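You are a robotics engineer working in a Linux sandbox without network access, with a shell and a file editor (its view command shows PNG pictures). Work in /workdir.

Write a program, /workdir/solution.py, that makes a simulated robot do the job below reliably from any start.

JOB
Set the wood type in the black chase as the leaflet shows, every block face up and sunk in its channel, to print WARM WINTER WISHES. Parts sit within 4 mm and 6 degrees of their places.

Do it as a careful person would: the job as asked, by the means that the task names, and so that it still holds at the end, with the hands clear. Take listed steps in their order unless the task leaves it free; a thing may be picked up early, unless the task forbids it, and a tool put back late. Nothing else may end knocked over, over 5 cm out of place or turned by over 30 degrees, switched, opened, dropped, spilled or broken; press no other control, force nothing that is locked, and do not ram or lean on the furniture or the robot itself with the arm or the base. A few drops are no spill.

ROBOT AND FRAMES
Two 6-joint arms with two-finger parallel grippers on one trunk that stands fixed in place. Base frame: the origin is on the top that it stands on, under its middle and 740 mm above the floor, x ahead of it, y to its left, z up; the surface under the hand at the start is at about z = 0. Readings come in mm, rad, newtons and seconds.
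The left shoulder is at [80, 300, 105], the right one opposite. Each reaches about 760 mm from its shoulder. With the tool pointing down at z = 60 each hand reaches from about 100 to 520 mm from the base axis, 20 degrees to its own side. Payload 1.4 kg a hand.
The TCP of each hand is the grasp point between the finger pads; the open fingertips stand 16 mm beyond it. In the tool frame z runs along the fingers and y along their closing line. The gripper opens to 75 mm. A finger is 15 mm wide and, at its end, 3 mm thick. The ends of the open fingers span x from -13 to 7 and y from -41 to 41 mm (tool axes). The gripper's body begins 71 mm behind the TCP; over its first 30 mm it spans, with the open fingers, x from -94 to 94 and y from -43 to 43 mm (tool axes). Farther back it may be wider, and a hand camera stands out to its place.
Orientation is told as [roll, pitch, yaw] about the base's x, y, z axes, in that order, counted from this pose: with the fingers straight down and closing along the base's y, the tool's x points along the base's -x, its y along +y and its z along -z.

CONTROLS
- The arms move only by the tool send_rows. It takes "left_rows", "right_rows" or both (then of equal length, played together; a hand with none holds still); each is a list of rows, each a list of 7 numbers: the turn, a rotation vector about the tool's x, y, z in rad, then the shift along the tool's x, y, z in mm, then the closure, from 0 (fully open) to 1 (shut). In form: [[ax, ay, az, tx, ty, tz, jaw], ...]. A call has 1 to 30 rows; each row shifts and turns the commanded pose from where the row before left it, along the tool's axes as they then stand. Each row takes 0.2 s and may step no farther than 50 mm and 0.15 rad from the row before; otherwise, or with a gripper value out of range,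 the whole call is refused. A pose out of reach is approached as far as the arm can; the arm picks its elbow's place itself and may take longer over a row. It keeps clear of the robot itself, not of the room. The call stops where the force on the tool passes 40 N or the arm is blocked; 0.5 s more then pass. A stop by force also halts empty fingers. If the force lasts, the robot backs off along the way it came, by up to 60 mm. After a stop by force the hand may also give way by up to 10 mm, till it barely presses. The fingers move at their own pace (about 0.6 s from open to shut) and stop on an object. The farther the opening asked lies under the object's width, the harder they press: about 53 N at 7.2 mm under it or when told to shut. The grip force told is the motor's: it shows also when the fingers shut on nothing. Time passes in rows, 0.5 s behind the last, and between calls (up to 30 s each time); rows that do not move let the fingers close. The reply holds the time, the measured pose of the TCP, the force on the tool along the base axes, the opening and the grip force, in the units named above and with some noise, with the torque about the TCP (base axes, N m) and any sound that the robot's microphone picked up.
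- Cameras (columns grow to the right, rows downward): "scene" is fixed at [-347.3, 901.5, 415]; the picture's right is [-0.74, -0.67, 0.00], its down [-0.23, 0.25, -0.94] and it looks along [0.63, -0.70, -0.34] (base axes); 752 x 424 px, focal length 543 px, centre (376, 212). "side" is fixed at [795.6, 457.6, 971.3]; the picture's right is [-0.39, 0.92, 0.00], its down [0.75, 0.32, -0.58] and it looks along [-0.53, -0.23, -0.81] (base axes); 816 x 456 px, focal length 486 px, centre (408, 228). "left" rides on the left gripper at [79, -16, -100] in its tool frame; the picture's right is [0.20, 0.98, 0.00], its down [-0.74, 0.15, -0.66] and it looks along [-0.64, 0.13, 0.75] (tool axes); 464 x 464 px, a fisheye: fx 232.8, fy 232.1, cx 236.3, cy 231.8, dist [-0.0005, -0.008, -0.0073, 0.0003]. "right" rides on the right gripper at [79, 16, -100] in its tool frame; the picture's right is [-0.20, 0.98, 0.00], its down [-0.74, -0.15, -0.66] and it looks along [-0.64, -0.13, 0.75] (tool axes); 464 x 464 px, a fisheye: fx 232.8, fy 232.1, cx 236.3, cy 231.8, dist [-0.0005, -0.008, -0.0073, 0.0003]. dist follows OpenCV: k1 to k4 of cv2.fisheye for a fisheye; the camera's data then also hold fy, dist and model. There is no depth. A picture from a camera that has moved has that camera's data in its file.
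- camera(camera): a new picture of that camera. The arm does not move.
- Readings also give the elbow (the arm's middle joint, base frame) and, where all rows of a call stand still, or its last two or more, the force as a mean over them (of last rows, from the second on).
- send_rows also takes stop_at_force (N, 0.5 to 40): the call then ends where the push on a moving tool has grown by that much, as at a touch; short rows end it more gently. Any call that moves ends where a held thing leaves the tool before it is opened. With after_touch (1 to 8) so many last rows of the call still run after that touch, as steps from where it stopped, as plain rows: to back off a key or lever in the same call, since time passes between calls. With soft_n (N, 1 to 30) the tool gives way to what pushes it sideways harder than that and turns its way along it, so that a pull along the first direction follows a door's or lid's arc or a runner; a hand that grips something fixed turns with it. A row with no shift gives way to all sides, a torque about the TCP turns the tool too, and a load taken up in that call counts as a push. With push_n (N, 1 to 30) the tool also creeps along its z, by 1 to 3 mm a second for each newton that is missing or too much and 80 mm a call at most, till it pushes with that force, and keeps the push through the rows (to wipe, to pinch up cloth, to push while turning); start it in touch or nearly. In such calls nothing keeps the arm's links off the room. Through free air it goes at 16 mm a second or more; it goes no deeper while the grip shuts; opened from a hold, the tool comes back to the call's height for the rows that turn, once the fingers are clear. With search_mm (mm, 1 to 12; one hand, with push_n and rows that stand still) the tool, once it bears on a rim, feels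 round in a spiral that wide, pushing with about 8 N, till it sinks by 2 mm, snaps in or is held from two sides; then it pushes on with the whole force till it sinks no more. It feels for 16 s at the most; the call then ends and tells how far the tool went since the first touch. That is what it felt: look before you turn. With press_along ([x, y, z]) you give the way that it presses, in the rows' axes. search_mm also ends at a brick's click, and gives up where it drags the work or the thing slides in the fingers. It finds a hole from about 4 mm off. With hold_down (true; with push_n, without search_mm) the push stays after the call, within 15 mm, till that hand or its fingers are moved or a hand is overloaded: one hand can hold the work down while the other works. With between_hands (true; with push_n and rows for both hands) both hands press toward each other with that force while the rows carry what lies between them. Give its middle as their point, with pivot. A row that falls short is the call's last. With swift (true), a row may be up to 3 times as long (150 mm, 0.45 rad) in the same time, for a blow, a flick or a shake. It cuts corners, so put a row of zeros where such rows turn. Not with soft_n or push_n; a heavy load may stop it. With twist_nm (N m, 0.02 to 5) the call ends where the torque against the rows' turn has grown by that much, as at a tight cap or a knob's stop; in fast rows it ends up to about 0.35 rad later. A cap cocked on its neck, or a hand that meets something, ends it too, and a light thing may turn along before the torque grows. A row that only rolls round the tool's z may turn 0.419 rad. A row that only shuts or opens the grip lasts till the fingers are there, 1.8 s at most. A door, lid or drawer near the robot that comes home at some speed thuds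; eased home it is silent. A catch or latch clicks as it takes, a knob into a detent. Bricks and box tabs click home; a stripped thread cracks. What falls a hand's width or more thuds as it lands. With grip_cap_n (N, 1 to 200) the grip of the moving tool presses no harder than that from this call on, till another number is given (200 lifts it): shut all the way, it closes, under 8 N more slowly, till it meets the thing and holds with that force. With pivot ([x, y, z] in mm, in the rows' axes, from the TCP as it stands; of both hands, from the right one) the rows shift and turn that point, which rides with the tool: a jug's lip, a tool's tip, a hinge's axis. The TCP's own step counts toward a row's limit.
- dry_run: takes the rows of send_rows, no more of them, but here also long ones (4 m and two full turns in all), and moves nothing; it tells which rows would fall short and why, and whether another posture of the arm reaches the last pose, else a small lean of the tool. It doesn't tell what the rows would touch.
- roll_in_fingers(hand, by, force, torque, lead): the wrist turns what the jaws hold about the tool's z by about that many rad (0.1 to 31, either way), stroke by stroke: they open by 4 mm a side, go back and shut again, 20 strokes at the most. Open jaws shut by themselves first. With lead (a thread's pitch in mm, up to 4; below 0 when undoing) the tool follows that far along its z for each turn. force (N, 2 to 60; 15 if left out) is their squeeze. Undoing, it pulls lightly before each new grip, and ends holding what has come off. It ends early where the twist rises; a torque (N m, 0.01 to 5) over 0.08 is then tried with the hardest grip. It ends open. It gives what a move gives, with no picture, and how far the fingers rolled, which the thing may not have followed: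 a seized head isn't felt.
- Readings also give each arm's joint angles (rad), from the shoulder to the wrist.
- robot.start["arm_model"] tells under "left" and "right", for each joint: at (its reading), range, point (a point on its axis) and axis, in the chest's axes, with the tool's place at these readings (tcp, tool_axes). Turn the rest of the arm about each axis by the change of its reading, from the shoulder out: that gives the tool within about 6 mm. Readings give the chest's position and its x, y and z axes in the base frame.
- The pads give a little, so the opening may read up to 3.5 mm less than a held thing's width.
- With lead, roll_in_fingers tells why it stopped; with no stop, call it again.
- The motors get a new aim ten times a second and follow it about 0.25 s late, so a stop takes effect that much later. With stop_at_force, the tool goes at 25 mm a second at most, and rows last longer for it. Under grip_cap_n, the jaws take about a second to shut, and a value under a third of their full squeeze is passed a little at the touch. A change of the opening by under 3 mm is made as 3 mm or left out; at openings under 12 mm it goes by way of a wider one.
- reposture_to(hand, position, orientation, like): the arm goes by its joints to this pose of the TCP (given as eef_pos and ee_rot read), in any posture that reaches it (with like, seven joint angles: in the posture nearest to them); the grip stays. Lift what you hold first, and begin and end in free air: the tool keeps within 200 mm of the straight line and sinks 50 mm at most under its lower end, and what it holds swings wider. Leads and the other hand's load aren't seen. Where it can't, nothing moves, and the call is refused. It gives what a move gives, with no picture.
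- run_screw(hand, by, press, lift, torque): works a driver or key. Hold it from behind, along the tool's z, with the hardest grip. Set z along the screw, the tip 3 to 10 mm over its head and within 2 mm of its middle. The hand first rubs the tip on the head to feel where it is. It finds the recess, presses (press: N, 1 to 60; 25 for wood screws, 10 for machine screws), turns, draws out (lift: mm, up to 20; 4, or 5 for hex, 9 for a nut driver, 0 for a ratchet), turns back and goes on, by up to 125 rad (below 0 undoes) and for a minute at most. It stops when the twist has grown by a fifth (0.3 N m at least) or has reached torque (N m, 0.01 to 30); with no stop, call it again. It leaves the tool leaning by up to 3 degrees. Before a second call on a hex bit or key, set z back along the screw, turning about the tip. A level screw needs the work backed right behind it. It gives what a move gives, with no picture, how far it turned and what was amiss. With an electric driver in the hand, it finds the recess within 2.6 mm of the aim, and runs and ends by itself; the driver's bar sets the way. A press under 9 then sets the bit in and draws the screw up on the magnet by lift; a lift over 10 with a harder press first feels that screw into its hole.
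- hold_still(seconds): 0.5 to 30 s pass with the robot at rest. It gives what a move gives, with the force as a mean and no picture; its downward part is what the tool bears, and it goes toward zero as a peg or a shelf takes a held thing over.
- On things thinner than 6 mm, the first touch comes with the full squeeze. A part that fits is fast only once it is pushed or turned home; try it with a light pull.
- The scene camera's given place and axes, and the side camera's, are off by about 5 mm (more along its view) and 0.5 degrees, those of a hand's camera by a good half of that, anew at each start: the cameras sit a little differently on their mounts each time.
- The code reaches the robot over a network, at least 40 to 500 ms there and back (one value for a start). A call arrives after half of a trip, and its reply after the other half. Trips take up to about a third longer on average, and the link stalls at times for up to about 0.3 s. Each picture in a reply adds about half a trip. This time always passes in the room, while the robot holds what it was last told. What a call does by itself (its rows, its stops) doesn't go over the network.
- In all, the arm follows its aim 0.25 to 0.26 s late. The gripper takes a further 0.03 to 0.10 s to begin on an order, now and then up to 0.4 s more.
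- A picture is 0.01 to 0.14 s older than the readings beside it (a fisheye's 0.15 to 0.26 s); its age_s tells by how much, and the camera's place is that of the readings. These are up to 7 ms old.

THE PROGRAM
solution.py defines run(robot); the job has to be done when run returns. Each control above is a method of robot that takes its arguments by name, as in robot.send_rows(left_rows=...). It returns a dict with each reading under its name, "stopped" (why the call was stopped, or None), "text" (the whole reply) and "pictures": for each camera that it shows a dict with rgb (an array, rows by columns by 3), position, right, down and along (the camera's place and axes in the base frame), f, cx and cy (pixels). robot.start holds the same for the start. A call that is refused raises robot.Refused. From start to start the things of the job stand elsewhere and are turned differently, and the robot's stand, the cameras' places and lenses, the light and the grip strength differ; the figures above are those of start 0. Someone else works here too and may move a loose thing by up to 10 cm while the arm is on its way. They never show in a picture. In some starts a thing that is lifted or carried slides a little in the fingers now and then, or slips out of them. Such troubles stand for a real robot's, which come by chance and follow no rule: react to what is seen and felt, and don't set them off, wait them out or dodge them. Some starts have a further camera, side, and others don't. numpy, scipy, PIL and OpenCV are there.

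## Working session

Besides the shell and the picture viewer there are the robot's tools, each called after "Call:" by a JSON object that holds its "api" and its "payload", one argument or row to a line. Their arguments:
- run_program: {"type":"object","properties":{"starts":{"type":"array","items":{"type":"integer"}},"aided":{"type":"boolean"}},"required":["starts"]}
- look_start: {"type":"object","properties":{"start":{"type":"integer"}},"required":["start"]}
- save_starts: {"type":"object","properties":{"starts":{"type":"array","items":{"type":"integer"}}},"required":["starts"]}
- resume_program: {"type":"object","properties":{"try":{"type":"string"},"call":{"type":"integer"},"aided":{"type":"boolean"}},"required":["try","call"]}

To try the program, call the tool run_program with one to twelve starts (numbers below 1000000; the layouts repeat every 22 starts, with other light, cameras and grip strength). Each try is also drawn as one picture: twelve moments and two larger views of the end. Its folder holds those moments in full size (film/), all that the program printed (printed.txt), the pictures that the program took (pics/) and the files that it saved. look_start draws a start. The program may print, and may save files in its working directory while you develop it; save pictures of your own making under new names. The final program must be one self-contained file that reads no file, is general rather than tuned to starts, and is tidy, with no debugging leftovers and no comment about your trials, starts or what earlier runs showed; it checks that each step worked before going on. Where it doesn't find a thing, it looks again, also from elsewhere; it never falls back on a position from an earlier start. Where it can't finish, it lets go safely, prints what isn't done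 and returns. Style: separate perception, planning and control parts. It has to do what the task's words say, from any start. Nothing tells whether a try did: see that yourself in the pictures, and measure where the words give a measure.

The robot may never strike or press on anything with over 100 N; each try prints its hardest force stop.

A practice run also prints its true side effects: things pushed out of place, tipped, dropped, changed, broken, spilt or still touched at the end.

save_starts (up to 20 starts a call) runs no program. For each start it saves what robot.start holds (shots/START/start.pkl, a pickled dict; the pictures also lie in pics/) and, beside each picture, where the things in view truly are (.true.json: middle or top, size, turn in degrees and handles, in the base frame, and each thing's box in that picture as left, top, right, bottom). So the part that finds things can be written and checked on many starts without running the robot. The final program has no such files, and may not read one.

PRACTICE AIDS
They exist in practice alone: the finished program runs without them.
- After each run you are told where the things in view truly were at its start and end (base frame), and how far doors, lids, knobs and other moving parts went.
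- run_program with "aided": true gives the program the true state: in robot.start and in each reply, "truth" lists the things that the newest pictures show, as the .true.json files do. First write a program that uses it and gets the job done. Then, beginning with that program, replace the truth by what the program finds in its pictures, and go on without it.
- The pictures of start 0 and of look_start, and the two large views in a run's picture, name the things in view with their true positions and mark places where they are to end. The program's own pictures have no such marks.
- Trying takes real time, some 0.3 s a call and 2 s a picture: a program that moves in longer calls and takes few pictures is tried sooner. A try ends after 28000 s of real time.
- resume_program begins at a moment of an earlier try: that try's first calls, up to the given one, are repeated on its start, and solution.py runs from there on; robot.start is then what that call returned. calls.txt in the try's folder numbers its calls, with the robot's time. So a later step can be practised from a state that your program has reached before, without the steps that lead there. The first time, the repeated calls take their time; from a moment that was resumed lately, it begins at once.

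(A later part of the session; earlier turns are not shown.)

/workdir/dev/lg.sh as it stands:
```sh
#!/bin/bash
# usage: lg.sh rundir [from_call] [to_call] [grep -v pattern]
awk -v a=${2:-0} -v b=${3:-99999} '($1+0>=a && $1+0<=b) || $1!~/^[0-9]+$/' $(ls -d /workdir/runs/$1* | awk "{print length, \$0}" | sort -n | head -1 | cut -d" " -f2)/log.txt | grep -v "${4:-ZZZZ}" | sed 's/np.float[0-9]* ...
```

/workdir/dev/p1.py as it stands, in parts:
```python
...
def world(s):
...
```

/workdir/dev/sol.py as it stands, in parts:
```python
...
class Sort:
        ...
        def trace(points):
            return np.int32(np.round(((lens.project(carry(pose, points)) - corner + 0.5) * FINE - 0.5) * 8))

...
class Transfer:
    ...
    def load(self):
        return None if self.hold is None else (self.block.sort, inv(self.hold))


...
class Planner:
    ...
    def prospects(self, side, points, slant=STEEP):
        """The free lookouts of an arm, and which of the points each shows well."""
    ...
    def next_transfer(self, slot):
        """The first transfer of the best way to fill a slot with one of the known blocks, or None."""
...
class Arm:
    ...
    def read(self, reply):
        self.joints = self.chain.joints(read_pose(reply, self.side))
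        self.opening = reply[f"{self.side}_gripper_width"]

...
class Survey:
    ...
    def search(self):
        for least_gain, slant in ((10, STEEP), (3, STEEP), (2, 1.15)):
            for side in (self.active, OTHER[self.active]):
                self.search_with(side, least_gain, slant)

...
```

```bash
cd /workdir/dev; for s in 35 38 39; do tail -7 ../runs/017_start$s/log.txt | cut -c1-200; done; grep -h TEXT ../runs/017_start*/log.txt | cut -c13- | sed 's/[-0-9.]\+/N/g' | cut -c1-150 | sort | uniq -c | sort -rn | head -20; grep -h END ../runs/017_start*/log.txt
```

```text
  49   96.6 calib (344.9 -78.6 15.7 | 0.0 0.0 0.4) [array([  2,   1,   0,   8,  -7,   1,   1,   5,  -5, -15,   5,  11,   2,   0,   0,   1,   6,   4]), array([ -2,  -1,   2,   2, -11,   6,   6,  10,  -
  49   96.6 fingers (np.float64(0.01), array([ 2.24,  0.02, -0.98, -0.  ,  0.  ,  0.  ]))
  49   96.6 calib (345.0 -78.6 15.7 | 0.0 0.0 0.4) [array([  2,   1,   1,   7,  -5,   1,   1,   7,  -4, -17,   7,  11,   2,   0,  -1,   0,   6,   3]), array([ -2,  -1,   2,   2, -11,   6,   6,  10,  -
  49   96.6 study EIEN==*WTSARMRWHWIS* missing  doubt 482
  49   96.6 study EIEN==*WTSARMRWHWIS* missing  doubt 475
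  49   96.6 study EIEN==*WTSARMRWHWIS* missing  doubt 475
  49   96.6 study EIEN==*WTSARMRWHWIS* missing  doubt 468
  47   98.3 calib (334.3 120.8 15.7 | 0.0 0.0 0.1) [array([  0,  -1,  -2,  -2, -16,  -3,  -3,  12,  -4,   5,  19,  40,   2,  -1,  -8,   0,  -1,   2]), array([  0,   1,   2,  -7,  -5,   2,   2,   5,   
  47   98.3 study *NWIWSS*E=HWMRIRETA=? missing = doubt 583
  47   98.3 study *NWIWSS*E=HWMRIRETA=? missing = doubt 580
  47   98.3 study *NWIWSS*E=HWMRIRETA=? missing = doubt 576
  47   98.3 study *NWIWSS*E=HWMRIRETA=? missing = doubt 576
  49  108.0    mv r 19 [ 369. -387.  157.] err [-2.7 -1.8 -1.2] [ -5 -10  16  -6  -8   9] F [5.4, -2.0, 1.9] w 75.0 
  50  108.0 study *NWIWSS*E=HWMRIRETA= missing  doubt 428
  52   96.2 study ASRE=MHRWSIWNTI*E=I missing *W doubt 625
  52   96.2 study ASRE=MHRWSIWNTI*E=I missing *W doubt 625
  52   96.2 study ASRE=MHRWSIWNTI*E=I missing *W doubt 621
  52   96.2 study ASRE=MHRWSIWNTI*E=I missing *W doubt 576
  54  107.2 TEXT right joints allow a turn about the tool's z of: [1.396, -2.793]
  54  107.2    mv r 20 [ 288. -499.  159.] err [-0.4  0.1 -2.1] [ 0  4  4 -1 -1  0] F [2.2, -1.4, 0.3] w 75.0 
  55  107.2 study ASRE=MHRWSIWNTI*E=I*W missing  doubt 382
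     72 TEXT taken
     72 TEXT right joints allow a turn about the tool's z of: [N, N]
     72 TEXT left joints allow a turn about the tool's z of: [N, N]
1046 2241.6 END cpu 2535 pics 195
 687 1304.9 END cpu 142 pics 105
 692 1353.2 END cpu 217 pics 122
 401  637.2 END cpu 79 pics 60
 803 1465.2 END cpu 298 pics 112
 902 1638.8 END cpu 718 pics 147
 958 2129.1 END cpu 875 pics 278
 657 1118.9 END cpu 135 pics 102
 862 1470.8 END cpu 163 pics 128
```

```bash
cd /workdir/dev; cat ../runs/017_start35/printed.txt | tail -5; ls -la ../runs/017_start35 ../runs/017_start38; free -m; cat /sys/fs/cgroup/memory.max /sys/fs/cgroup/memory.events 2>/dev/null; nproc; cat > u3.py <<'E'
from p1 import *
import resource
r=lambda:resource.getrusage(0).ru_maxrss//1024
print(r()); st,models,b,P=world(0); print(r(),len(b.cells),len(P.lookouts['left']))
t=time.time(); P.prospects('left',b.cells); print(r(),time.time()-t)
t=time.time(); P.next_transfer(b.slots[4]); print(r(),time.time()-t)
E
python3 u3.py
```

```text
../runs/017_start35:
total 1596
drwxr-xr-x  4 agent agent    4096 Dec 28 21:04 .
drwxr-xr-x 38 agent agent    4096 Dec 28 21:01 ..
-rw-r--r--  1 agent agent     896 Jan  1  1970 calls.txt
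drwxr-xr-x  2 agent agent    4096 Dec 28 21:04 film
-rw-r--r--  1 agent agent 1479275 Jan  1  1970 film.png
-rw-r--r--  1 agent agent    7416 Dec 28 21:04 log.txt
drwxr-xr-x  2 agent agent    4096 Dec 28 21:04 pics
-rw-r--r--  1 agent agent       0 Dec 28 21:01 printed.txt
-rw-r--r--  1 agent agent  121501 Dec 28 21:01 solution.py

../runs/017_start38:
total 1508
drwxr-xr-x  4 agent agent    4096 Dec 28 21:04 .
drwxr-xr-x 38 agent agent    4096 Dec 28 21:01 ..
-rw-r--r--  1 agent agent     919 Jan  1  1970 calls.txt
drwxr-xr-x  2 agent agent    4096 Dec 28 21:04 film
-rw-r--r--  1 agent agent 1390663 Jan  1  1970 film.png
-rw-r--r--  1 agent agent    7375 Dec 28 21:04 log.txt
drwxr-xr-x  2 agent agent    4096 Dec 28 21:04 pics
-rw-r--r--  1 agent agent       0 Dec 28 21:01 printed.txt
-rw-r--r--  1 agent agent  121501 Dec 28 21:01 solution.py
               total        used        free      shared  buff/cache   available
Mem:            3984         344        3436          13         430        3640
Swap:              0           0           0
2
127
266 1870 2773
566 3.1068410873413086
566 1.8689253330230713
```

```bash
cd /workdir/dev; W=150 ./lg.sh 017_start24 0 9999 "study\|open\|mv \|sight\|TEXT\|calib\|chase\|held\|anchor\|block " | cut -c1-130 | awk 'NR>30' | head -90
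```

```text
 390 617.4 SET N of WINTER (-0.6 0.0 0.0 | 0.0 0.0 -0.0)
 390 617.4 PLAN T of WINTER ('right', 'set', (0.0), '(140.6 -155.9 11.5 | 0.0 0.0 163.5)', '->', '(334.4 -58.9 15.2 | 0.0 0.0 -89.
 410 647.6 SET T of WINTER (-0.8 0.0 0.0 | 0.0 0.0 0.0)
 410 647.6 PLAN E of WINTER ('right', 'set', (0.1), '(269.0 -280.6 11.5 | 0.0 0.0 -67.1)', '->', '(334.5 -31.3 15.2 | 0.0 0.0 -89.
 451 708.0 PLAN E of WINTER ('left', 'set', (0.5), '(267.5 88.0 11.5 | 0.0 0.0 -15.1)', '->', '(335.2 -32.1 15.2 | 0.0 0.0 -89.9)'
 456 717.1 LOSE E (267.5 88.0 11.5 | 0.0 0.0 -15.1)
 456 717.1 PLAN E of WINTER ('right', 'set', (0.2), '(261.3 90.3 11.5 | 0.0 0.0 -17.1)', '->', '(335.2 -32.1 15.2 | 0.0 0.0 -89.9)
 479 753.6 SET E of WINTER (-1.3 0.0 0.0 | 0.0 0.0 0.0)
 479 753.6 PLAN R of WINTER ('left', 'regrip', (7.2), '(356.0 359.7 11.5 | 0.0 0.0 -155.5)', '->', '(327.2 110.6 11.5 | 0.0 0.0 -4
 499 783.2 PLAN R of WINTER ('left', 'set', (0.2), '(327.4 110.8 11.5 | 0.0 0.0 -44.6)', '->', '(334.1 -3.3 15.2 | 0.0 0.0 -89.8)'
 520 810.6 SET R of WINTER (-2.1 0.0 0.0 | 0.0 0.0 0.0)
 520 810.6 JUSTIFY
 532 829.3 PLAN W of WISHES ('right', 'regrip', (4.5), '(522.9 -380.0 11.5 | 0.0 0.0 -60.6)', '->', '(331.8 -269.3 11.5 | 0.0 0.0 
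 551 858.8 PLAN W of WISHES ('right', 'set', (0.0), '(331.2 -269.5 11.5 | 0.0 0.0 89.8)', '->', '(279.6 -141.1 15.2 | 0.0 0.0 -89.
 573 893.1 SET W of WISHES (-0.0 -0.0 0.0 | 0.0 0.0 0.0)
 573 893.1 PLAN I of WISHES ('right', 'set', (0.0), '(147.1 35.3 11.5 | 0.0 0.0 -80.6)', '->', '(279.2 -111.1 15.2 | 0.0 0.0 -89.8
 592 919.4 SET I of WISHES (-2.2 0.0 0.0 | 0.0 0.0 0.0)
 592 919.4 PLAN S of WISHES ('right', 'set', (2.8), '(154.9 -228.9 11.5 | 0.0 0.0 -168.2)', '->', '(279.1 -90.1 15.2 | 0.0 0.0 -89
 613 951.2 SET S of WISHES (0.0 -0.0 0.0 | 0.0 0.0 -0.0)
 613 951.2 PLAN H of WISHES ('left', 'set', (4.2), '(164.3 220.1 11.5 | 0.0 0.0 -113.6)', '->', '(278.8 -62.0 15.2 | 0.0 0.0 -89.7
 618 960.7 LOSE H (164.3 220.1 11.5 | 0.0 0.0 -113.6)
 618 960.7 PLAN H of WISHES ('left', 'set', (2.1), '(184.2 233.0 11.5 | 0.0 0.0 -10.8)', '->', '(278.8 -62.0 15.2 | 0.0 0.0 -89.7)
 621 966.8 PLAN H of WISHES ('left', 'regrip', (4.4), '(184.8 233.8 10.3 | 0.0 0.0 169.7)', '->', '(327.2 110.6 11.5 | 0.0 0.0 -13
 639 992.4 PLAN H of WISHES ('left', 'set', (0.5), '(326.4 110.4 11.5 | 0.0 0.0 -135.0)', '->', '(278.8 -62.0 15.2 | 0.0 0.0 -89.7
 642 996.7 PLAN H of WISHES ('left', 'set', (0.5), '(328.8 108.2 11.3 | 0.0 0.0 44.7)', '->', '(278.8 -62.0 15.2 | 0.0 0.0 -89.7)'
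 662 1029.4 SET H of WISHES (-0.3 0.0 0.0 | 0.0 0.0 -0.0)
 662 1029.4 PLAN E of WISHES ('left', 'set', (0.8), '(80.7 -117.3 11.5 | 0.0 0.0 10.6)', '->', '(279.2 -30.4 15.2 | 0.0 0.0 -89.8)
 683 1060.9 SET E of WISHES (0.0 0.0 0.0 | 0.0 0.0 0.0)
 683 1060.9 PLAN S of WISHES ('left', 'set', (0.6), '(281.6 208.7 11.5 | 0.0 0.0 -147.7)', '->', '(280.4 -2.6 15.2 | 0.0 0.0 -89.6
 704 1089.7 SET S of WISHES (-1.6 -0.0 0.0 | 0.0 0.0 0.0)
 704 1089.7 PROOFING
 719 1120.5 PROOF False
 719 1120.5 form far border (0.8 -0.0 0.0 | 0.0 0.0 -0.0)
 719 1120.5 form near border (1.3 -0.0 0.0 | 0.0 0.0 -0.0)
 719 1120.5 form * of *WARM* (0.7 -0.0 0.0 | 0.0 0.0 180.0)
 719 1120.5 form W of *WARM* (1.5 -0.0 0.0 | 0.0 0.0 -0.0)
 719 1120.5 form A of *WARM* (1.3 -0.0 0.0 | 0.0 0.0 -0.0)
 719 1120.5 form R of *WARM* None
 719 1120.5 form M of *WARM* None
 719 1120.5 form * of *WARM* None
 719 1120.5 form W of WINTER (0.6 -0.0 0.0 | 0.0 0.0 -0.0)
 719 1120.5 form I of WINTER (1.2 -0.0 0.0 | 0.0 0.0 -0.0)
 719 1120.5 form N of WINTER (1.0 -0.0 0.0 | 0.0 0.0 -0.0)
 719 1120.5 form T of WINTER (-0.2 -0.0 0.0 | 0.0 0.0 -0.0)
 719 1120.5 form E of WINTER (-0.5 -0.0 0.0 | 0.0 0.0 -0.0)
 719 1120.5 form R of WINTER (-0.5 -0.0 0.0 | 0.0 0.0 -0.0)
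 719 1120.5 form W of WISHES (-0.3 -0.0 0.0 | 0.0 0.0 0.0)
 719 1120.5 form I of WISHES (0.4 -0.0 0.0 | 0.0 0.0 0.0)
 719 1120.5 form S of WISHES (0.0 -0.0 0.0 | 0.0 0.0 -0.0)
 719 1120.5 form H of WISHES (1.5 -0.0 0.0 | 0.0 0.0 -0.0)
 719 1120.5 form E of WISHES (1.9 -0.0 0.0 | 0.0 0.0 -0.0)
 719 1120.5 form S of WISHES (1.3 -0.0 0.0 | 0.0 0.0 -0.0)
 719 1120.5 PLAN R of *WARM* ('right', 'regrip', (1.1), '(387.5 -55.8 31.1 | -0.6 22.5 -86.9)', '->', '(391.8 -268.6 11.5 | 0.0 0.
 724 1133.2 LOSE R (387.5 -55.8 31.1 | -0.6 22.5 -86.9)
 724 1133.2 PLAN R of *WARM* ('right', 'regrip', (1.6), '(389.2 -29.3 15.2 | 0.0 0.0 -89.9)', '->', '(391.8 -268.6 11.5 | 0.0 0.0 
 727 1139.2 LOSE M (389.2 -29.3 15.2 | 0.0 0.0 -89.9)
 727 1139.2 PLAN R of *WARM* ('left', 'regrip', (1.3), '(389.2 3.3 15.2 | 0.0 0.0 -89.9)', '->', '(327.2 110.6 11.5 | 0.0 0.0 30.0
 746 1171.1 PLAN R of *WARM* None
 746 1171.1 SEARCH AGAIN
 911 1776.9 PLAN R of *WARM* ('right', 'regrip', (1.4), '(391.3 -30.2 16.6 | 0.6 1.6 -89.5)', '->', '(391.8 -268.6 11.5 | 0.0 0.0 
 932 1825.2 PLAN R of *WARM* None
 932 1825.2 SEARCH AGAIN
1046 2241.6 END cpu 2535 pics 195
```

```bash
cd /workdir/dev; grep -n "R of \*WARM\|JUSTIFY" ../runs/017_start24/log.txt | cut -c1-60 | head -5; python3 - <<'E'
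import pickle
D=pickle.load(open('../runs/017_start24/trace.pkl','rb'))
last=None
for e in D:
    if e[0]=='view' and e[6]:
        for t in e[6]:
            p=t.get('centre')
            if 'letter r' in t['name'] and abs(p[0]-391)<20 and abs(p[1]+60)<30:
                s=(p,t.get('yaw'),t.get('tilt'))
                if s!=last: print(e[1],s, {k:v for k,v in t.items() if k not in('centre','yaw','name')} if last is None else '')
                last=s
E
```

```text
254: 185  313.6 PLAN R of *WARM* ('left', 'regrip', np.float
273: 205  343.6 PLAN R of *WARM* ('right', 'set', np.float64
301: 228  379.8 SET R of *WARM* (-1.6 -0.0 0.0 | 0.0 0.0 0.0
380: 294  474.0 JUSTIFY
659: 520  810.6 JUSTIFY
219 ([388.0, -59.0, 51.0], -90.0, 1) {'size': [29.0, 34.0, 23.0], 'tilt': 1, 'foot_top_z': [39.0, 63.0]}
228 ([391.0, -65.0, 15.0], -90.0, 0) 
272 ([390.0, -67.0, 18.0], 89.0, 90) 
294 ([390.0, -68.0, 18.0], 91.0, 90) 
309 ([391.0, -65.0, 18.0], 72.0, 90) 
347 ([391.0, -65.0, 18.0], 66.0, 90) 
366 ([391.0, -65.0, 18.0], 65.0, 90) 
390 ([391.0, -65.0, 18.0], 64.0, 90) 
410 ([391.0, -65.0, 18.0], 65.0, 90) 
445 ([391.0, -65.0, 18.0], 66.0, 90) 
479 ([391.0, -65.0, 18.0], 68.0, 90) 
520 ([391.0, -65.0, 18.0], 71.0, 90) 
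535 ([391.0, -65.0, 18.0], 72.0, 90) 
573 ([391.0, -65.0, 18.0], 77.0, 90) 
592 ([391.0, -65.0, 18.0], 80.0, 90) 
613 ([391.0, -65.0, 18.0], 86.0, 90) 
662 ([391.0, -65.0, 18.0], 95.0, 90) 
683 ([391.0, -65.0, 18.0], 100.0, 90) 
704 ([391.0, -65.0, 18.0], 104.0, 90) 
740 ([391.0, -65.0, 18.0], 121.0, 90) 
926 ([391.0, -65.0, 18.0], 86.0, 90) 
```

View /workdir/runs/017_start24/film.png

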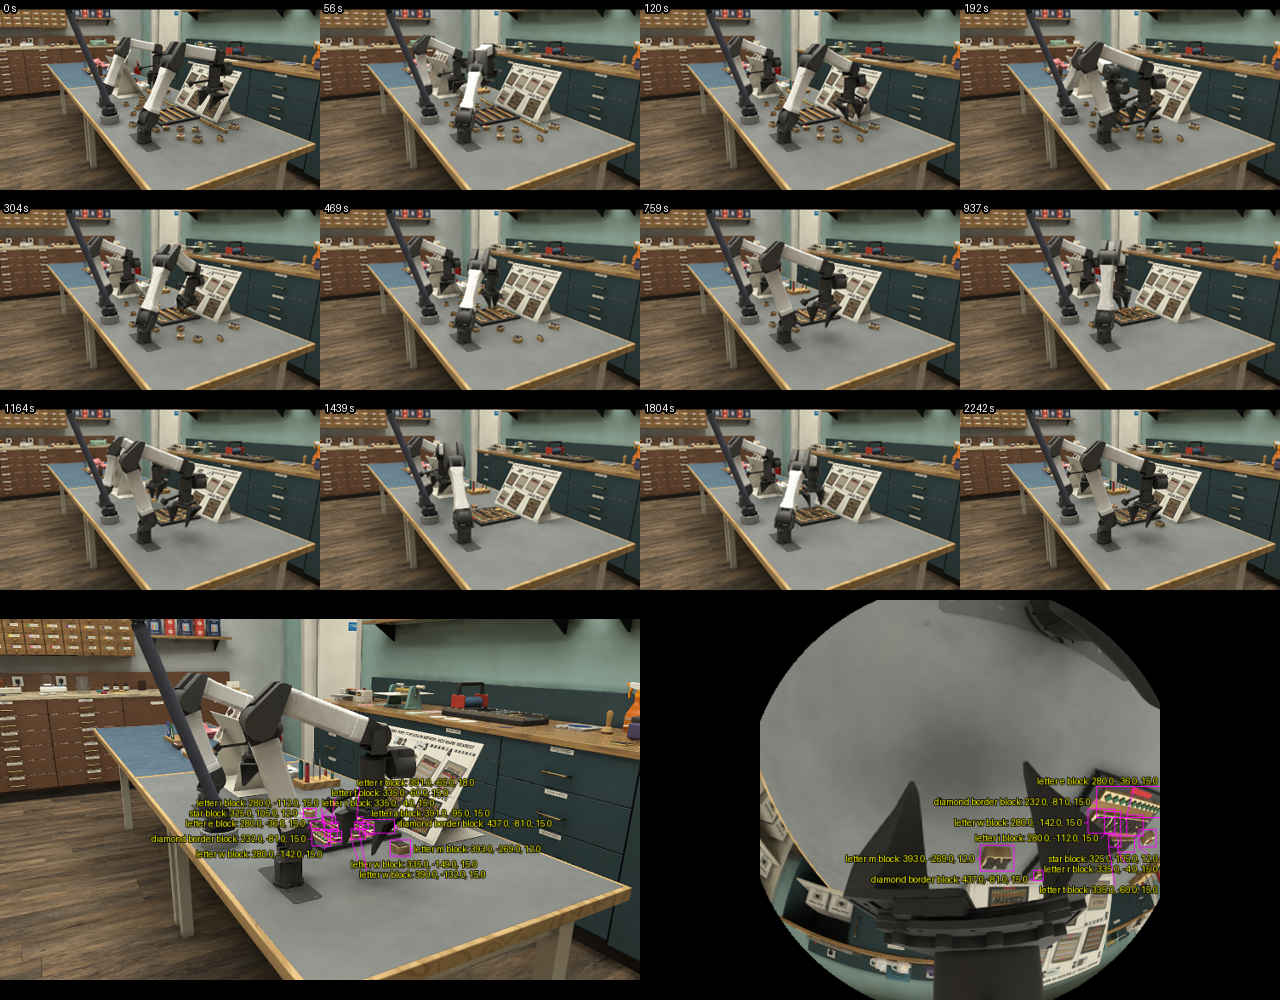

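```bash
cd /workdir/dev; W=175 ./lg.sh 017_start24 228 275 "study\|TEXT"; python3 - <<'E'
import pickle
D=pickle.load(open('../runs/017_start24/trace.pkl','rb'))
for e in D:
    if e[0]=='view' and e[6] and 228<=e[1]<=275:
        print(e[1],[(t['name'][:8],t['centre'],t.get('yaw'),t.get('tilt')) for t in e[6] if t.get('centre') and abs(t['centre'][0]-391)<20 and abs(t['centre'][1]+60)<60])
E
```

```text
 228 379.8 chase ((0.0), (0.53), '(-0.3 0.2 0.7 | 0.1 0.1 -0.1)')
 228 379.8 sight R ((0.119), (0.97), '(0.4 0.7 -0.2 | 0.0 0.0 -0.2)')
 228 379.8 sight R ((0.121), (0.97), '(-0.0 0.8 -0.7 | 0.9 0.7 -0.4)')
 228 379.8 SET R of *WARM* (-1.6 -0.0 0.0 | 0.0 0.0 0.0)
 228 379.8 PLAN M of *WARM* ('left', 'regrip', (4.7), '(324.9 284.3 11.5 | 0.0 0.0 -73.9)', '->', '(187.2 108.9 11.5 | 0.0 0.0 -45.0)', 'grip', '(0.0 1.0 15.0 | -180.0 0.0 -90
 230 384.7 mv r 13 [ 209. -356. 87.] err [ 2.4 -1.9 1.5] [ 3 5 -9 -1 -11 1] F [2.2, 0.2, 0.3] w 74.8 
 230 384.7 open 75.0 74.8
 232 387.7 mv l 9 [324. 284. 56.] err [-1.6 -0.3 0.1] [-4 -6 7 -1 5 -3] F [-4.1, 0.7, -0.7] w 74.8 
 233 387.7 sight M ((0.114), (1.0), '(1.9 1.3 0.4 | 2.8 0.7 -0.1)')
 233 387.7 sight M ((0.115), (1.0), '(-0.0 -0.1 0.2 | 1.9 0.3 0.3)')
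 234 389.9 open 59 58.9
 236 391.8 mv l 5 [326. 284. 27.] err [-2. 0.6 0.2] [ 1 -5 6 2 1 0] F [-0.5, -0.1, 1.9] w 58.9 
 237 392.8 mv l 1 [326. 283. 26.] err [-1.9 0.5 -1.2] [ 1 0 7 -1 1 0] F [-2.0, 0.5, -0.6] w 58.9 T
 238 394.6 open 0 40.4
 240 396.4 mv l 6 [325. 283. 64.] err [-2. -0.3 -0.9] [-1 -1 6 0 0 1] F [2.0, 1.1, -3.4] w 40.4 
 242 399.3 mv l 9 [187. 108. 64.] err [-0.8 -1.4 -1.3] [ -3 -1 7 -10 -6 -5] F [2.3, -0.7, 0.7] w 40.4 
 243 399.3 sight M ((0.14), (0.97), '(-0.1 -1.3 2.1 | 1.8 -0.0 0.2)')
 243 399.3 sight M ((0.138), (0.97), '(-0.4 0.3 0.6 | 4.6 0.7 0.6)')
 243 399.3 held M True (-0.1 -1.3 2.1 | 1.8 -0.0 0.2) nominal (-0.1 -1.0 3.5 | 1.8 -0.0 0.2)
 245 402.1 mv l 6 [187. 112. 25.] err [-1.9 1.7 -0.5] [ 0 -2 4 5 -1 3] F [-0.4, -0.3, 1.3] w 40.4 
 246 403.2 mv l 2 [187. 112. 24.] err [-1.6 1.5 1.1] [ 2 -2 -2 13 -3 1] F [-0.6, 0.4, 4.6] w 40.4 T
 247 404.4 open 53 53.4
 248 406.0 mv l 5 [186. 114. 54.] err [-1.4 1.3 -1.9] [ 0 -8 14 -8 0 -1] F [0.4, -0.2, -2.3] w 53.4 T
 249 407.2 open 75.0 75.0
 249 407.2 PLAN M of *WARM* ('right', 'set', (0.7), '(185.5 110.5 11.5 | 0.0 0.0 -44.9)', '->', '(390.4 -27.3 15.2 | 0.0 0.0 -89.9)', 'grip', '(-1.0 0.0 15.0 | 180.0 0.0 -0.0)
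 251 411.3 mv l 13 [204. 357. 85.] err [-1.5 1.6 -0.7] [ 1 -8 8 -5 11 -3] F [2.0, 0.3, 0.8] w 75.0 
 251 411.3 open 75.0 74.8
 253 416.4 mv r 20 [182. 111. 58.] err [-2.3 0. 2.5] [ 1 -12 8 -4 11 1] F [-1.9, -6.3, -1.3] w 74.8 
 254 416.4 sight M ((0.13), (1.0), '(-0.1 -1.6 1.4 | 0.1 0.9 0.3)')
 254 416.4 sight M ((0.128), (1.0), '(-0.1 -0.0 -0.0 | -0.0 0.4 0.0)')
 255 419.0 open 52.0 51.9
 257 420.8 mv r 5 [183. 109. 27.] err [-0.5 -1.2 -0.6] [ 0 -2 5 1 2 -4] F [-0.1, 0.9, 1.4] w 51.9 
 258 422.5 open 0 32.9
 260 424.4 mv r 6 [184. 109. 66.] err [0.4 0.8 0.1] [ 0 4 -8 4 0 -1] F [-0.1, -2.4, -3.9] w 32.9 
 262 427.4 mv r 10 [390. -29. 66.] err [-0.1 -1.7 1. ] [-2 -9 12 -4 -2 -4] F [-5.1, -4.7, -1.8] w 32.9 
 263 427.4 sight M ((0.14), (0.98), '(0.3 0.2 0.0 | -0.0 0.7 0.2)')
 263 427.4 sight M ((0.14), (0.98), '(0.1 0.2 -0.2 | -0.4 1.0 0.3)')
 263 427.4 held M True (0.3 0.2 0.0 | -0.0 0.7 0.2) nominal (-0.8 0.2 1.2 | -0.0 0.7 0.2)
 263 427.4 chase ((0.0), (0.42), '(-0.2 -0.8 -0.0 | 0.1 0.2 -0.1)')
 264 429.5 mv r 4 [390. -30. 53.] err [ 0.1 -3.6 5.2] [ 1 2 -20 33 -18 -5] F [5.7, 6.4, 9.2] w 32.9 T
 265 430.4 mv r 1 [390. -29. 54.] err [ 0.6 -4.5 8.2] [ -3 -7 -18 33 -13 -5] F [3.8, 4.7, 3.3] w 32.9 T
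 266 431.4 mv r 1 [389. -28. 53.] err [-0.5 -4.9 10. ] [ -1 -14 -12 33 -17 -4] F [0.7, 0.2, 7.1] w 32.9 T
 267 435.2 mv r 15 [391. -25. 33.] err [1. 0.5 0.8] [-1 0 -3 -1 2 -3] F [-4.1, -2.3, 0.2] w 32.9 T
 268 436.8 mv r 4 [391. -32. 34.] err [0.6 0.1 2.5] [-1 -1 -8 7 0 1] F [-2.1, -2.7, 0.3] w 32.9 T
 269 439.2 open 46.0 45.9
 270 440.6 mv r 4 [391. -31. 58.] err [1.2 1.4 2.1] [ 2 1 -10 2 -4 2] F [-1.2, -1.0, -2.2] w 45.9 T
 271 442.2 open 75.0 74.8
 272 442.2 chase ((0.0), (0.45), '(-0.1 1.0 0.2 | 0.3 0.1 0.2)')
 272 442.2 sight M ((0.211), (0.97), '(2.6 0.8 0.0 | -0.1 0.1 0.1)')
 272 442.2 sight M ((0.209), (0.97), '(2.4 0.7 -0.2 | -0.7 0.5 0.3)')
 272 442.2 sight M ((0.215), (0.97), '(0.1 -0.3 0.5 | -1.2 -0.4 0.4)')
 272 442.2 sight M ((0.215), (0.97), '(-1.6 0.0 -1.9 | -1.7 -3.1 0.3)')
 272 442.2 SET M of *WARM* (0.0 0.0 0.0 | 0.0 0.0 -0.0)
 272 442.2 PLAN * of *WARM* ('right', 'set', (1.3), '(215.5 -359.7 11.5 | 0.0 0.0 -123.9)', '->', '(389.9 5.3 15.2 | 0.0 0.0 -89.8)', 'grip', '(0.7 -0.0 15.9 | 180.0 8.6 -0.0)
 272 442.2 open 75.0 74.8
 274 447.6 mv r 14 [ 215. -362. 59.] err [-0.3 -1.8 1.7] [ -9 0 -6 9 -1 -16] F [2.7, 1.2, 0.9] w 74.8 
 275 447.6 sight * ((0.164), (1.0), '(-1.4 0.9 0.1 | -0.1 2.5 0.1)')
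 275 447.6 sight * ((0.167), (1.0), '(0.3 0.0 -0.3 | 0.1 -0.4 0.1)')
228 [('letter a', [390.0, -95.0, 15.0], -90.0, 0), ('letter r', [391.0, -65.0, 15.0], -90.0, 0)]
233 [('letter a', [390.0, -95.0, 15.0], -90.0, 0), ('letter r', [391.0, -65.0, 15.0], -90.0, 0)]
243 [('letter a', [390.0, -95.0, 15.0], -90.0, 0), ('letter r', [391.0, -65.0, 15.0], -90.0, 0)]
254 [('letter a', [390.0, -95.0, 15.0], -90.0, 0), ('letter r', [391.0, -65.0, 15.0], -90.0, 0)]
263 [('letter a', [390.0, -95.0, 15.0], -90.0, 0), ('letter m', [390.0, -30.0, 52.0], -90.0, 0), ('letter r', [391.0, -65.0, 15.0], -90.0, 0)]
272 [('letter a', [391.0, -95.0, 15.0], -90.0, 0), ('letter m', [391.0, -34.0, 15.0], -90.0, 0), ('letter r', [390.0, -67.0, 18.0], 89.0, 90)]
275 [('letter a', [391.0, -95.0, 15.0], -90.0, 0), ('letter m', [391.0, -34.0, 15.0], -90.0, 0), ('letter r', [390.0, -67.0, 18.0], 89.0, 90)]
```

```bash
cd /workdir/dev; cat > ins.py <<'E'
import sys,re,glob
import numpy as np
run=sys.argv[1]; tot=0; bad=0
for d in sorted(glob.glob(f'/workdir/runs/{run}*')):
    L=open(d+'/log.txt').read().split('\n'); name=None; rec=None
    for i,l in enumerate(L):
        m=re.search(r'PLAN (.*?) \(\'(\w+)\', \'(\w+)\'.*grip\', \'\((.*)\)',l)
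        if m: name=m[1]; kind=m[3]; grip=m[4].split('|')[1]
        if ' held ' in l and kind=='set':
            held=l.split('nominal')[1]; mv=[]
            for k in L[i+1:i+12]:
                m=re.search(r'mv (\w) (\d+) \[.*?\] err \[(.*?)\] \[(.*?)\] F',k)
                if m: mv.append((m[1],int(m[2]),np.array(m[3].split(),float),np.array(m[4].split(),int)))
                elif 'open' in k or 'held' in k: break
            ent=[j for j,x in enumerate(mv) if x[1]>=14]
            if not ent: continue
            j=ent[0]; tot+=1; fail=mv[j][2][2]>=3; bad+=fail
            if fail or np.abs(mv[0][2]).max()>float(sys.argv[2]): print(d[-2:],l[:4],'FAIL' if fail else '    ',name[:11].ljust(11),mv[0][0],'down',mv[0][2],mv[j-1][2] if j>1 else '','enter',mv[j][2],'tilt',grip.split()[1],re.sub(r'\s+',' ',held))
print(tot,bad)
E
python3 ins.py 017 4 | sed 's/  */ /g' | cut -c1-170
```

```text
24 130 FAIL * of *WARM* r down [-0.5 -0.6 0.5] enter [-1.4 0.1 6. ] tilt 0.0 (1.8 -0.6 -0.1 | -0.6 2.6 -0.5)
24 263 M of *WARM* r down [ 0.1 -3.6 5.2] [-0.5 -4.9 10. ] enter [1. 0.5 0.8] tilt 0.0 (-0.8 0.2 1.2 | -0.0 0.7 0.2)
24 285 * of *WARM* r down [-0.2 -2.8 -7.2] [ 0.9 -1.9 -1.2] enter [2.2 1.3 0.1] tilt 8.6 (-1.1 0.3 -1.6 | -0.3 -3.3 -0.4)
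24 422 FAIL E of WINTER r down [-0.7 0.1 -0.7] enter [ 0.2 -0.1 6.5] tilt 0.0 (2.4 -0.7 6.8 | -1.2 -4.6 0.7)
24 428 FAIL E of WINTER r down [ 1.2 -1.2 -0.8] [-0.1 -0.6 -0.3] enter [-1.3 0.5 7.8] tilt 0.0 (3.8 -0.6 8.3 | -1.2 -4.8 1.3)
24 435 FAIL E of WINTER r down [-2.5 -0.5 0.9] [-2.5 -1.9 1.7] enter [ 1.5 -0.4 17.2] tilt 0.0 (4.6 -0.6 9.7 | -1.2 -4.6 1.5)
24 511 R of WINTER l down [-0.3 -1.1 -4.6] [-1. -0.7 -1.5] enter [1.9 4.4 0.2] tilt 0.0 (-0.5 0.4 -0.3 | -0.0 -0.4 0.6)
27 92 far border l down [-0.6 0.1 -6.1] [ 0. -0.1 -2.5] enter [1.1 3.9 0.4] tilt 0.0 (0.2 0.3 0.5 | -0.0 0.4 -0.0)
27 120 near border r down [-1.5 -2.6 -4.8] [-0.4 -0. -2. ] enter [1.7 1.8 0.1] tilt 8.6 (-0.7 -0.3 0.5 | 0.0 0.5 0.2)
27 142 FAIL * of *WARM* r down [-0.9 -0.9 -1.3] [-0.4 -1.7 -0.7] enter [1.6 1.6 5. ] tilt 8.6 (2.2 -1.0 -4.2 | 0.0 0.8 0.5)
27 151 FAIL * of *WARM* r down [ 0.2 -1.4 -1.3] [ 0.4 -0.4 1.2] enter [2.6 1.7 4.9] tilt 8.6 (2.6 -1.1 -4.6 | -0.0 1.4 0.5)
27 338 FAIL W of WINTER r down [-0.4 -1.3 -0.8] enter [-0.1 2.9 9.6] tilt 0.0 (0.1 0.4 -2.5 | -0.0 0.2 0.2)
27 345 FAIL W of WINTER r down [-0.5 -0.2 -1.1] enter [-0.9 2.7 8.7] tilt 0.0 (-0.2 0.4 -3.0 | -0.0 0.3 0.6)
27 532 FAIL I of WISHES r down [-0.9 -0.2 0.8] enter [-0. 3.2 9.7] tilt 0.0 (0.9 0.3 0.5 | 0.0 0.2 -0.5)
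27 538 FAIL I of WISHES r down [-1. 0.1 0.1] enter [-1.4 3. 9.5] tilt 0.0 (1.7 0.4 1.4 | 0.0 0.4 -0.5)
27 544 FAIL I of WISHES r down [-0.7 0.2 -0.8] enter [1. 3.5 8.4] tilt 0.0 (1.9 0.5 1.7 | 0.0 0.6 -0.5)
27 594 FAIL S of WISHES r down [-2.3 0.2 -1.7] [-0.9 -1.7 0.8] enter [-0.6 0.9 10.4] tilt 8.6 (1.3 -0.0 1.4 | 0.0 0.8 0.9)
28 165 FAIL * of *WARM* l down [-0.3 -0.4 0.1] enter [0.1 1.6 4. ] tilt 0.0 (2.9 0.7 -0.3 | -0.0 0.0 0.5)
29 145 * of *WARM* l down [-0.8 0.6 -4.3] [-2. 1.4 -2.7] enter [ 1.7 -1.2 0.1] tilt 0.0 (5.1 0.3 -0.1 | -0.0 -0.2 -0.4)Traceback (most recent call last):
  File "/workdir/dev/ins.py", line 10, in <module>
    held=l.split('nominal')[1]; mv=[]
         ~~~~~~~~~~~~~~~~~~^^^
IndexError: list index out of range
```

```bash
cd /workdir/dev; sed -i "s/if ' held ' in l and/if 'nominal' in l and/" ins.py; python3 ins.py 017 5 | sed 's/  */ /g' | cut -c1-170 | awk '$1>28'
```

```text
29 183 FAIL W of *WARM* l down [ 8.5 -1.3 15.8] [14.7 -3.4 27.3] enter [11.7 -3.4 31.7] tilt 0.0 (0.2 -0.5 -1.4 | 0.0 0.3 0.7)
29 191 FAIL W of *WARM* l down [-0.9 -1.8 17.4] [-1. -2.6 30.2] enter [-3.3 -2.4 30.6] tilt 0.0 (0.4 -0.5 -1.2 | 0.0 0.9 0.8)
29 199 FAIL W of *WARM* l down [ 0.2 -0.3 13.9] [ 0.8 -1. 24.4] enter [ 2. -1.9 30. ] tilt 0.0 (0.4 -0.5 -1.2 | 0.0 1.1 0.7)
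29 230 FAIL W of *WARM* l down [ 0.8 -0.2 14.3] [ 1.5 -0.5 24.8] enter [ 2.5 -0.4 30. ] tilt 0.0 (-1.1 0.4 1.6 | -0.0 -0.6 -0.7)
29 238 FAIL W of *WARM* l down [ 1.1 -1.6 15.8] [ 2.5 -3.2 27.9] enter [-0.4 -0.6 29.8] tilt 0.0 (-0.9 0.3 1.5 | -0.0 -0.9 -0.7)
29 246 FAIL W of *WARM* l down [ 2. 0.4 14.3] [ 4. 0. 24.9] enter [ 4. -0.1 30.3] tilt 0.0 (-0.7 0.3 1.3 | -0.0 -1.1 -0.6)
29 276 FAIL W of *WARM* l down [ 2.3 -1.1 14.4] [ 4.1 -2.2 25.2] enter [ 4.3 -1.2 30.1] tilt 8.6 (1.2 0.2 -1.6 | 0.0 -0.4 -0.9)
29 284 FAIL W of *WARM* l down [-0.7 -2.8 16.4] [-0.3 -4.1 28.8] enter [-2.1 -2.3 30. ] tilt 8.6 (1.6 0.2 -2.0 | 0.0 -0.3 -1.0)
29 292 FAIL W of *WARM* l down [ 0.2 -1.9 13.7] [ 1.4 -3.1 24. ] enter [ 2.7 -2. 29.4] tilt 8.6 (1.7 0.3 -2.0 | 0.0 -0.0 -0.9)
29 321 FAIL W of *WARM* l down [ 0.9 -0.9 14. ] [ 1.4 -1.7 24. ] enter [ 2.8 -0.8 29.7] tilt -8.6 (0.9 0.3 1.3 | -0.0 -0.4 0.1)
29 329 FAIL W of *WARM* l down [ 0.6 -1.5 15.7] [ 1.4 -2.7 27.4] enter [-0.6 -0.6 29.6] tilt -8.6 (1.0 0.3 1.3 | -0.0 -0.8 0.2)
29 337 FAIL W of *WARM* l down [ 2. -1.6 14.1] [ 3.6 -2.9 24.3] enter [ 3.8 -1.5 29.8] tilt -8.6 (1.1 0.4 1.1 | -0.0 -1.1 0.3)
29 367 FAIL W of *WARM* l down [-0.2 0.1 14.3] [-0. 0.1 25.3] enter [ 2.2 -0.4 31.2] tilt -8.6 (-1.3 -0.5 -1.0 | 0.0 0.6 0.3)
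29 375 FAIL W of *WARM* l down [-0.7 -1.9 16.9] [-0.1 -2.9 29.6] enter [-1.7 -2. 30.5] tilt -8.6 (-1.4 -0.5 -1.3 | 0.0 1.0 0.2)
29 383 FAIL W of *WARM* l down [ 1.9 -1.8 14.4] [ 3.4 -2.9 25. ] enter [ 4.1 -1.8 30.8] tilt -8.6 (-1.5 -0.5 -1.3 | 0.0 1.4 0.2)
31 63 FAIL far border r down [-0.5 -0.7 -5. ] [ 0.2 -0.5 -1.8] enter [1.5 1.2 9.5] tilt 0.0 (0.7 0.2 1.8 | -0.0 -0.2 -0.2)
31 96 FAIL near border r down [ 1. 0.9 -1.1] [-0.5 0.4 -1.7] enter [0.4 2.9 4.2] tilt 8.6 (0.2 -0.1 3.9 | 0.1 -0.7 -0.1)
31 104 FAIL near border r down [-0.1 -1.4 -1.9] [ 0.3 -0.6 0.8] enter [0.1 2.4 3.9] tilt 8.6 (0.2 -0.1 3.9 | 0.1 -0.7 -0.2)
31 113 FAIL near border r down [ 3.7 0.1 -1.5] [ 0.1 -1.5 -2.2] enter [0.9 2.5 4.1] tilt 8.6 (0.2 -0.1 4.0 | 0.2 -0.3 -0.2)
31 265 FAIL * of *WARM* r down [-1. 0.8 -4.1] [-0.8 0.7 0.7] enter [-0.8 3.5 8.7] tilt 0.0 (0.4 -0.3 -0.4 | 0.0 -0.3 -0.2)
31 338 FAIL W of WINTER r down [0.9 1.3 0.8] [0.3 0.6 0.6] enter [1.1 0.6 3.3] tilt -8.6 (0.7 -0.4 1.5 | -0.0 -0.7 0.1)
31 698 FAIL E of WISHES r down [-0.3 -1.3 0.3] enter [ 0.5 -1.1 3.2] tilt 0.0 (0.3 0.1 2.8 | -0.0 0.8 0.3)
31 742 FAIL S of WISHES r down [-0.3 0.4 -0.9] enter [0.3 1.9 3.7] tilt 0.0 (0.6 -0.1 2.9 | 0.0 0.8 0.6)
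31 748 FAIL S of WISHES r down [-1.9 1.2 -1.6] [-0.7 0.5 -0.9] enter [0.1 2.1 3.4] tilt 0.0 (0.3 -0.1 2.9 | 0.0 1.5 0.7)
31 755 FAIL S of WISHES r down [ 0.6 1. -0. ] enter [1. 3.2 4. ] tilt 0.0 (0.1 -0.0 2.8 | -0.0 2.2 0.6)
33 60 far border r down [-1.4 -0.5 -7.7] [-1.1 -1.3 -7.8] enter [1.5 1.5 0.7] tilt 8.6 (-0.4 -0.3 0.9 | 0.0 -0.1 -0.0)
33 84 near border l down [-1.1 0.4 -6.7] [-1.2 0.4 -1.2] enter [1.2 3.4 1.2] tilt 0.0 (-0.6 0.1 2.1 | -0.1 0.4 -0.1)
33 132 W of *WARM* r down [-1.8 0.6 -6.3] [-0.7 0.8 -3.8] enter [ 1.1 -0.7 0.8] tilt 0.0 (1.0 -0.1 1.2 | 0.0 -0.1 0.7)
33 153 A of *WARM* r down [-1.6 0.4 -7.4] [-0.3 -0.8 -5.5] enter [ 1. 0.5 -0. ] tilt 0.0 (-0.1 0.6 -0.0 | -0.0 0.4 -0.9)
33 192 R of *WARM* r down [-1. 0.7 -7.5] [-1.8 -0. -5.9] enter [1.8 1.1 0.2] tilt 0.0 (0.0 0.5 -0.1 | -0.0 0.4 -1.1)
33 215 M of *WARM* l down [-1.9 1.4 -5.3] [-1.5 1.2 0.1] enter [1.7 0.8 1.2] tilt 8.6 (-0.7 0.4 1.3 | -0.0 -0.4 -0.3)
33 240 * of *WARM* r down [-1.1 -0.2 -9.1] [-0.6 -0.2 -5.2] enter [1.7 5. 2. ] tilt 8.6 (-1.7 0.8 -1.1 | -0.3 -3.1 -0.2)
33 497 FAIL T of WINTER r down [ 0.1 0.8 -3.7] [-0.7 0.7 -3.8] enter [0.7 1.4 3.7] tilt 0.0 (1.3 0.2 3.6 | 0.0 0.3 0.3)
33 505 FAIL T of WINTER r down [ 1.4 -0.3 -0.5] enter [-0.3 2. 3.9] tilt 0.0 (1.3 0.2 3.8 | 0.0 0.6 0.2)
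33 511 FAIL T of WINTER r down [-0.1 0.6 -4.3] [-1. -0.5 -2.2] enter [-0.6 0.7 3.7] tilt 0.0 (1.3 0.2 3.8 | -0.0 0.8 0.1)
33 545 T of WINTER l down [-0.6 1.9 -6. ] [ 0.9 -2.4 -1.7] enter [ 1. -1.4 1.7] tilt 8.6 (-1.7 0.2 2.6 | 0.0 -0.9 0.0)
33 567 E of WINTER l down [ 0.1 1.6 -7.2] [ 1.2 -0.1 -3.7] enter [ 1.7 -1.8 1.7] tilt 0.0 (-0.3 0.3 2.2 | -0.0 0.0 -0.0)
33 729 S of WISHES l down [ 1.3 1.1 -6.1] [ 1.3 -0.6 -1.4] enter [ 2.2 -0.3 -0.2] tilt 8.6 (-1.2 0.0 0.0 | -0.0 -0.4 0.1)
33 811 FAIL E of WISHES r down [-2.4 -1.5 -5. ] [-1.2 -2.8 -2.7] enter [-0. 0. 4.3] tilt 0.0 (0.3 0.2 3.5 | -0.0 0.2 0.4)
33 819 FAIL E of WISHES r down [ 0.3 -1.3 0.6] enter [-0.4 0. 4.3] tilt 0.0 (0.4 0.2 3.6 | -0.0 0.4 0.5)
33 825 FAIL E of WISHES r down [-1.8 -1.7 -2.4] [-0.9 -2.6 -1.3] enter [-1.1 0. 4. ] tilt 0.0 (0.3 0.2 3.5 | -0.0 0.7 0.3)
37 566 FAIL E of WISHES l down [-0.8 1.7 0.6] [-1.3 0.8 0.9] enter [0.5 0.5 3.7] tilt 0.0 (-0.6 0.2 4.8 | 0.0 -0.3 0.1)
37 573 FAIL E of WISHES l down [-1.9 1. -0.2] [-0.4 0.7 -0.4] enter [-0.1 0.9 3.5] tilt 0.0 (-0.7 0.2 4.7 | 0.0 -0.3 0.1)
37 580 FAIL E of WISHES l down [-0.8 1.2 1. ] [-1.2 1.7 0.8] enter [1.2 0.4 4. ] tilt 0.0 (-0.6 0.2 4.6 | 0.0 -0.3 -0.2)
40 117 far border l down [-1.3 1.7 -7.4] [-2.4 0.7 -5.1] enter [ 0.5 4.2 -0.4] tilt 0.0 (-0.1 -0.5 -0.5 | 0.0 -0.5 -0.1)
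40 165 FAIL * of *WARM* l down [ 1.8 0.7 -1.3] [ 0.2 1.1 -3.2] enter [-0.6 -1.7 3.1] tilt 8.6 (2.4 1.0 -0.6 | -0.0 0.3 -0.3)
40 174 FAIL * of *WARM* l down [-1.1 0.7 -6.6] [-0.9 1.8 -3.2] enter [-1.6 -0.8 7.2] tilt 8.6 (2.4 1.0 -0.6 | -0.0 0.6 -0.4)
40 205 W of *WARM* l down [-2.4 -0.2 -5.2] [-0.4 0.5 -1.9] enter [ 0.8 -0.2 1.4] tilt 0.0 (1.5 0.4 1.5 | -0.0 -0.1 -0.2)
40 312 FAIL * of *WARM* l down [-0.8 -0.4 0.1] enter [-0.1 4. 3.7] tilt 0.0 (1.7 -0.3 1.1 | -0.0 0.2 -0.3)
40 318 FAIL * of *WARM* l down [ 0.4 -1.2 1.2] [ 0.3 -0.5 0.3] enter [-0.4 4. 3.7] tilt 0.0 (1.5 -0.3 0.9 | -0.0 0.6 -0.3)
40 325 FAIL * of *WARM* l down [ 0.9 -1. 0.5] enter [0.6 4.1 3.4] tilt 0.0 (1.4 -0.3 0.9 | -0.0 0.8 -0.4)
40 424 FAIL I of WINTER r down [-1.6 -0.2 -0.5] [-0.2 0.8 0.3] enter [2.4 2.4 3. ] tilt 8.6 (0.2 0.1 2.8 | 0.0 -0.1 -0.6)
40 690 FAIL S of WISHES r down [-1.2 -0.4 -2.5] [-2.1 -1.6 0.5] enter [1.8 0.9 4.7] tilt 8.6 (3.7 -0.5 4.8 | 0.0 0.9 0.8)
40 698 FAIL S of WISHES r down [-0.4 0.2 0.2] enter [-0.8 -0.3 3.7] tilt 8.6 (3.5 -0.4 4.6 | 0.0 1.5 0.7)
40 704 FAIL S of WISHES r down [ 0.2 -0.8 -1.3] enter [0.2 1.4 3.4] tilt 8.6 (2.9 -0.3 4.2 | 0.0 1.9 0.8)
198 56
```

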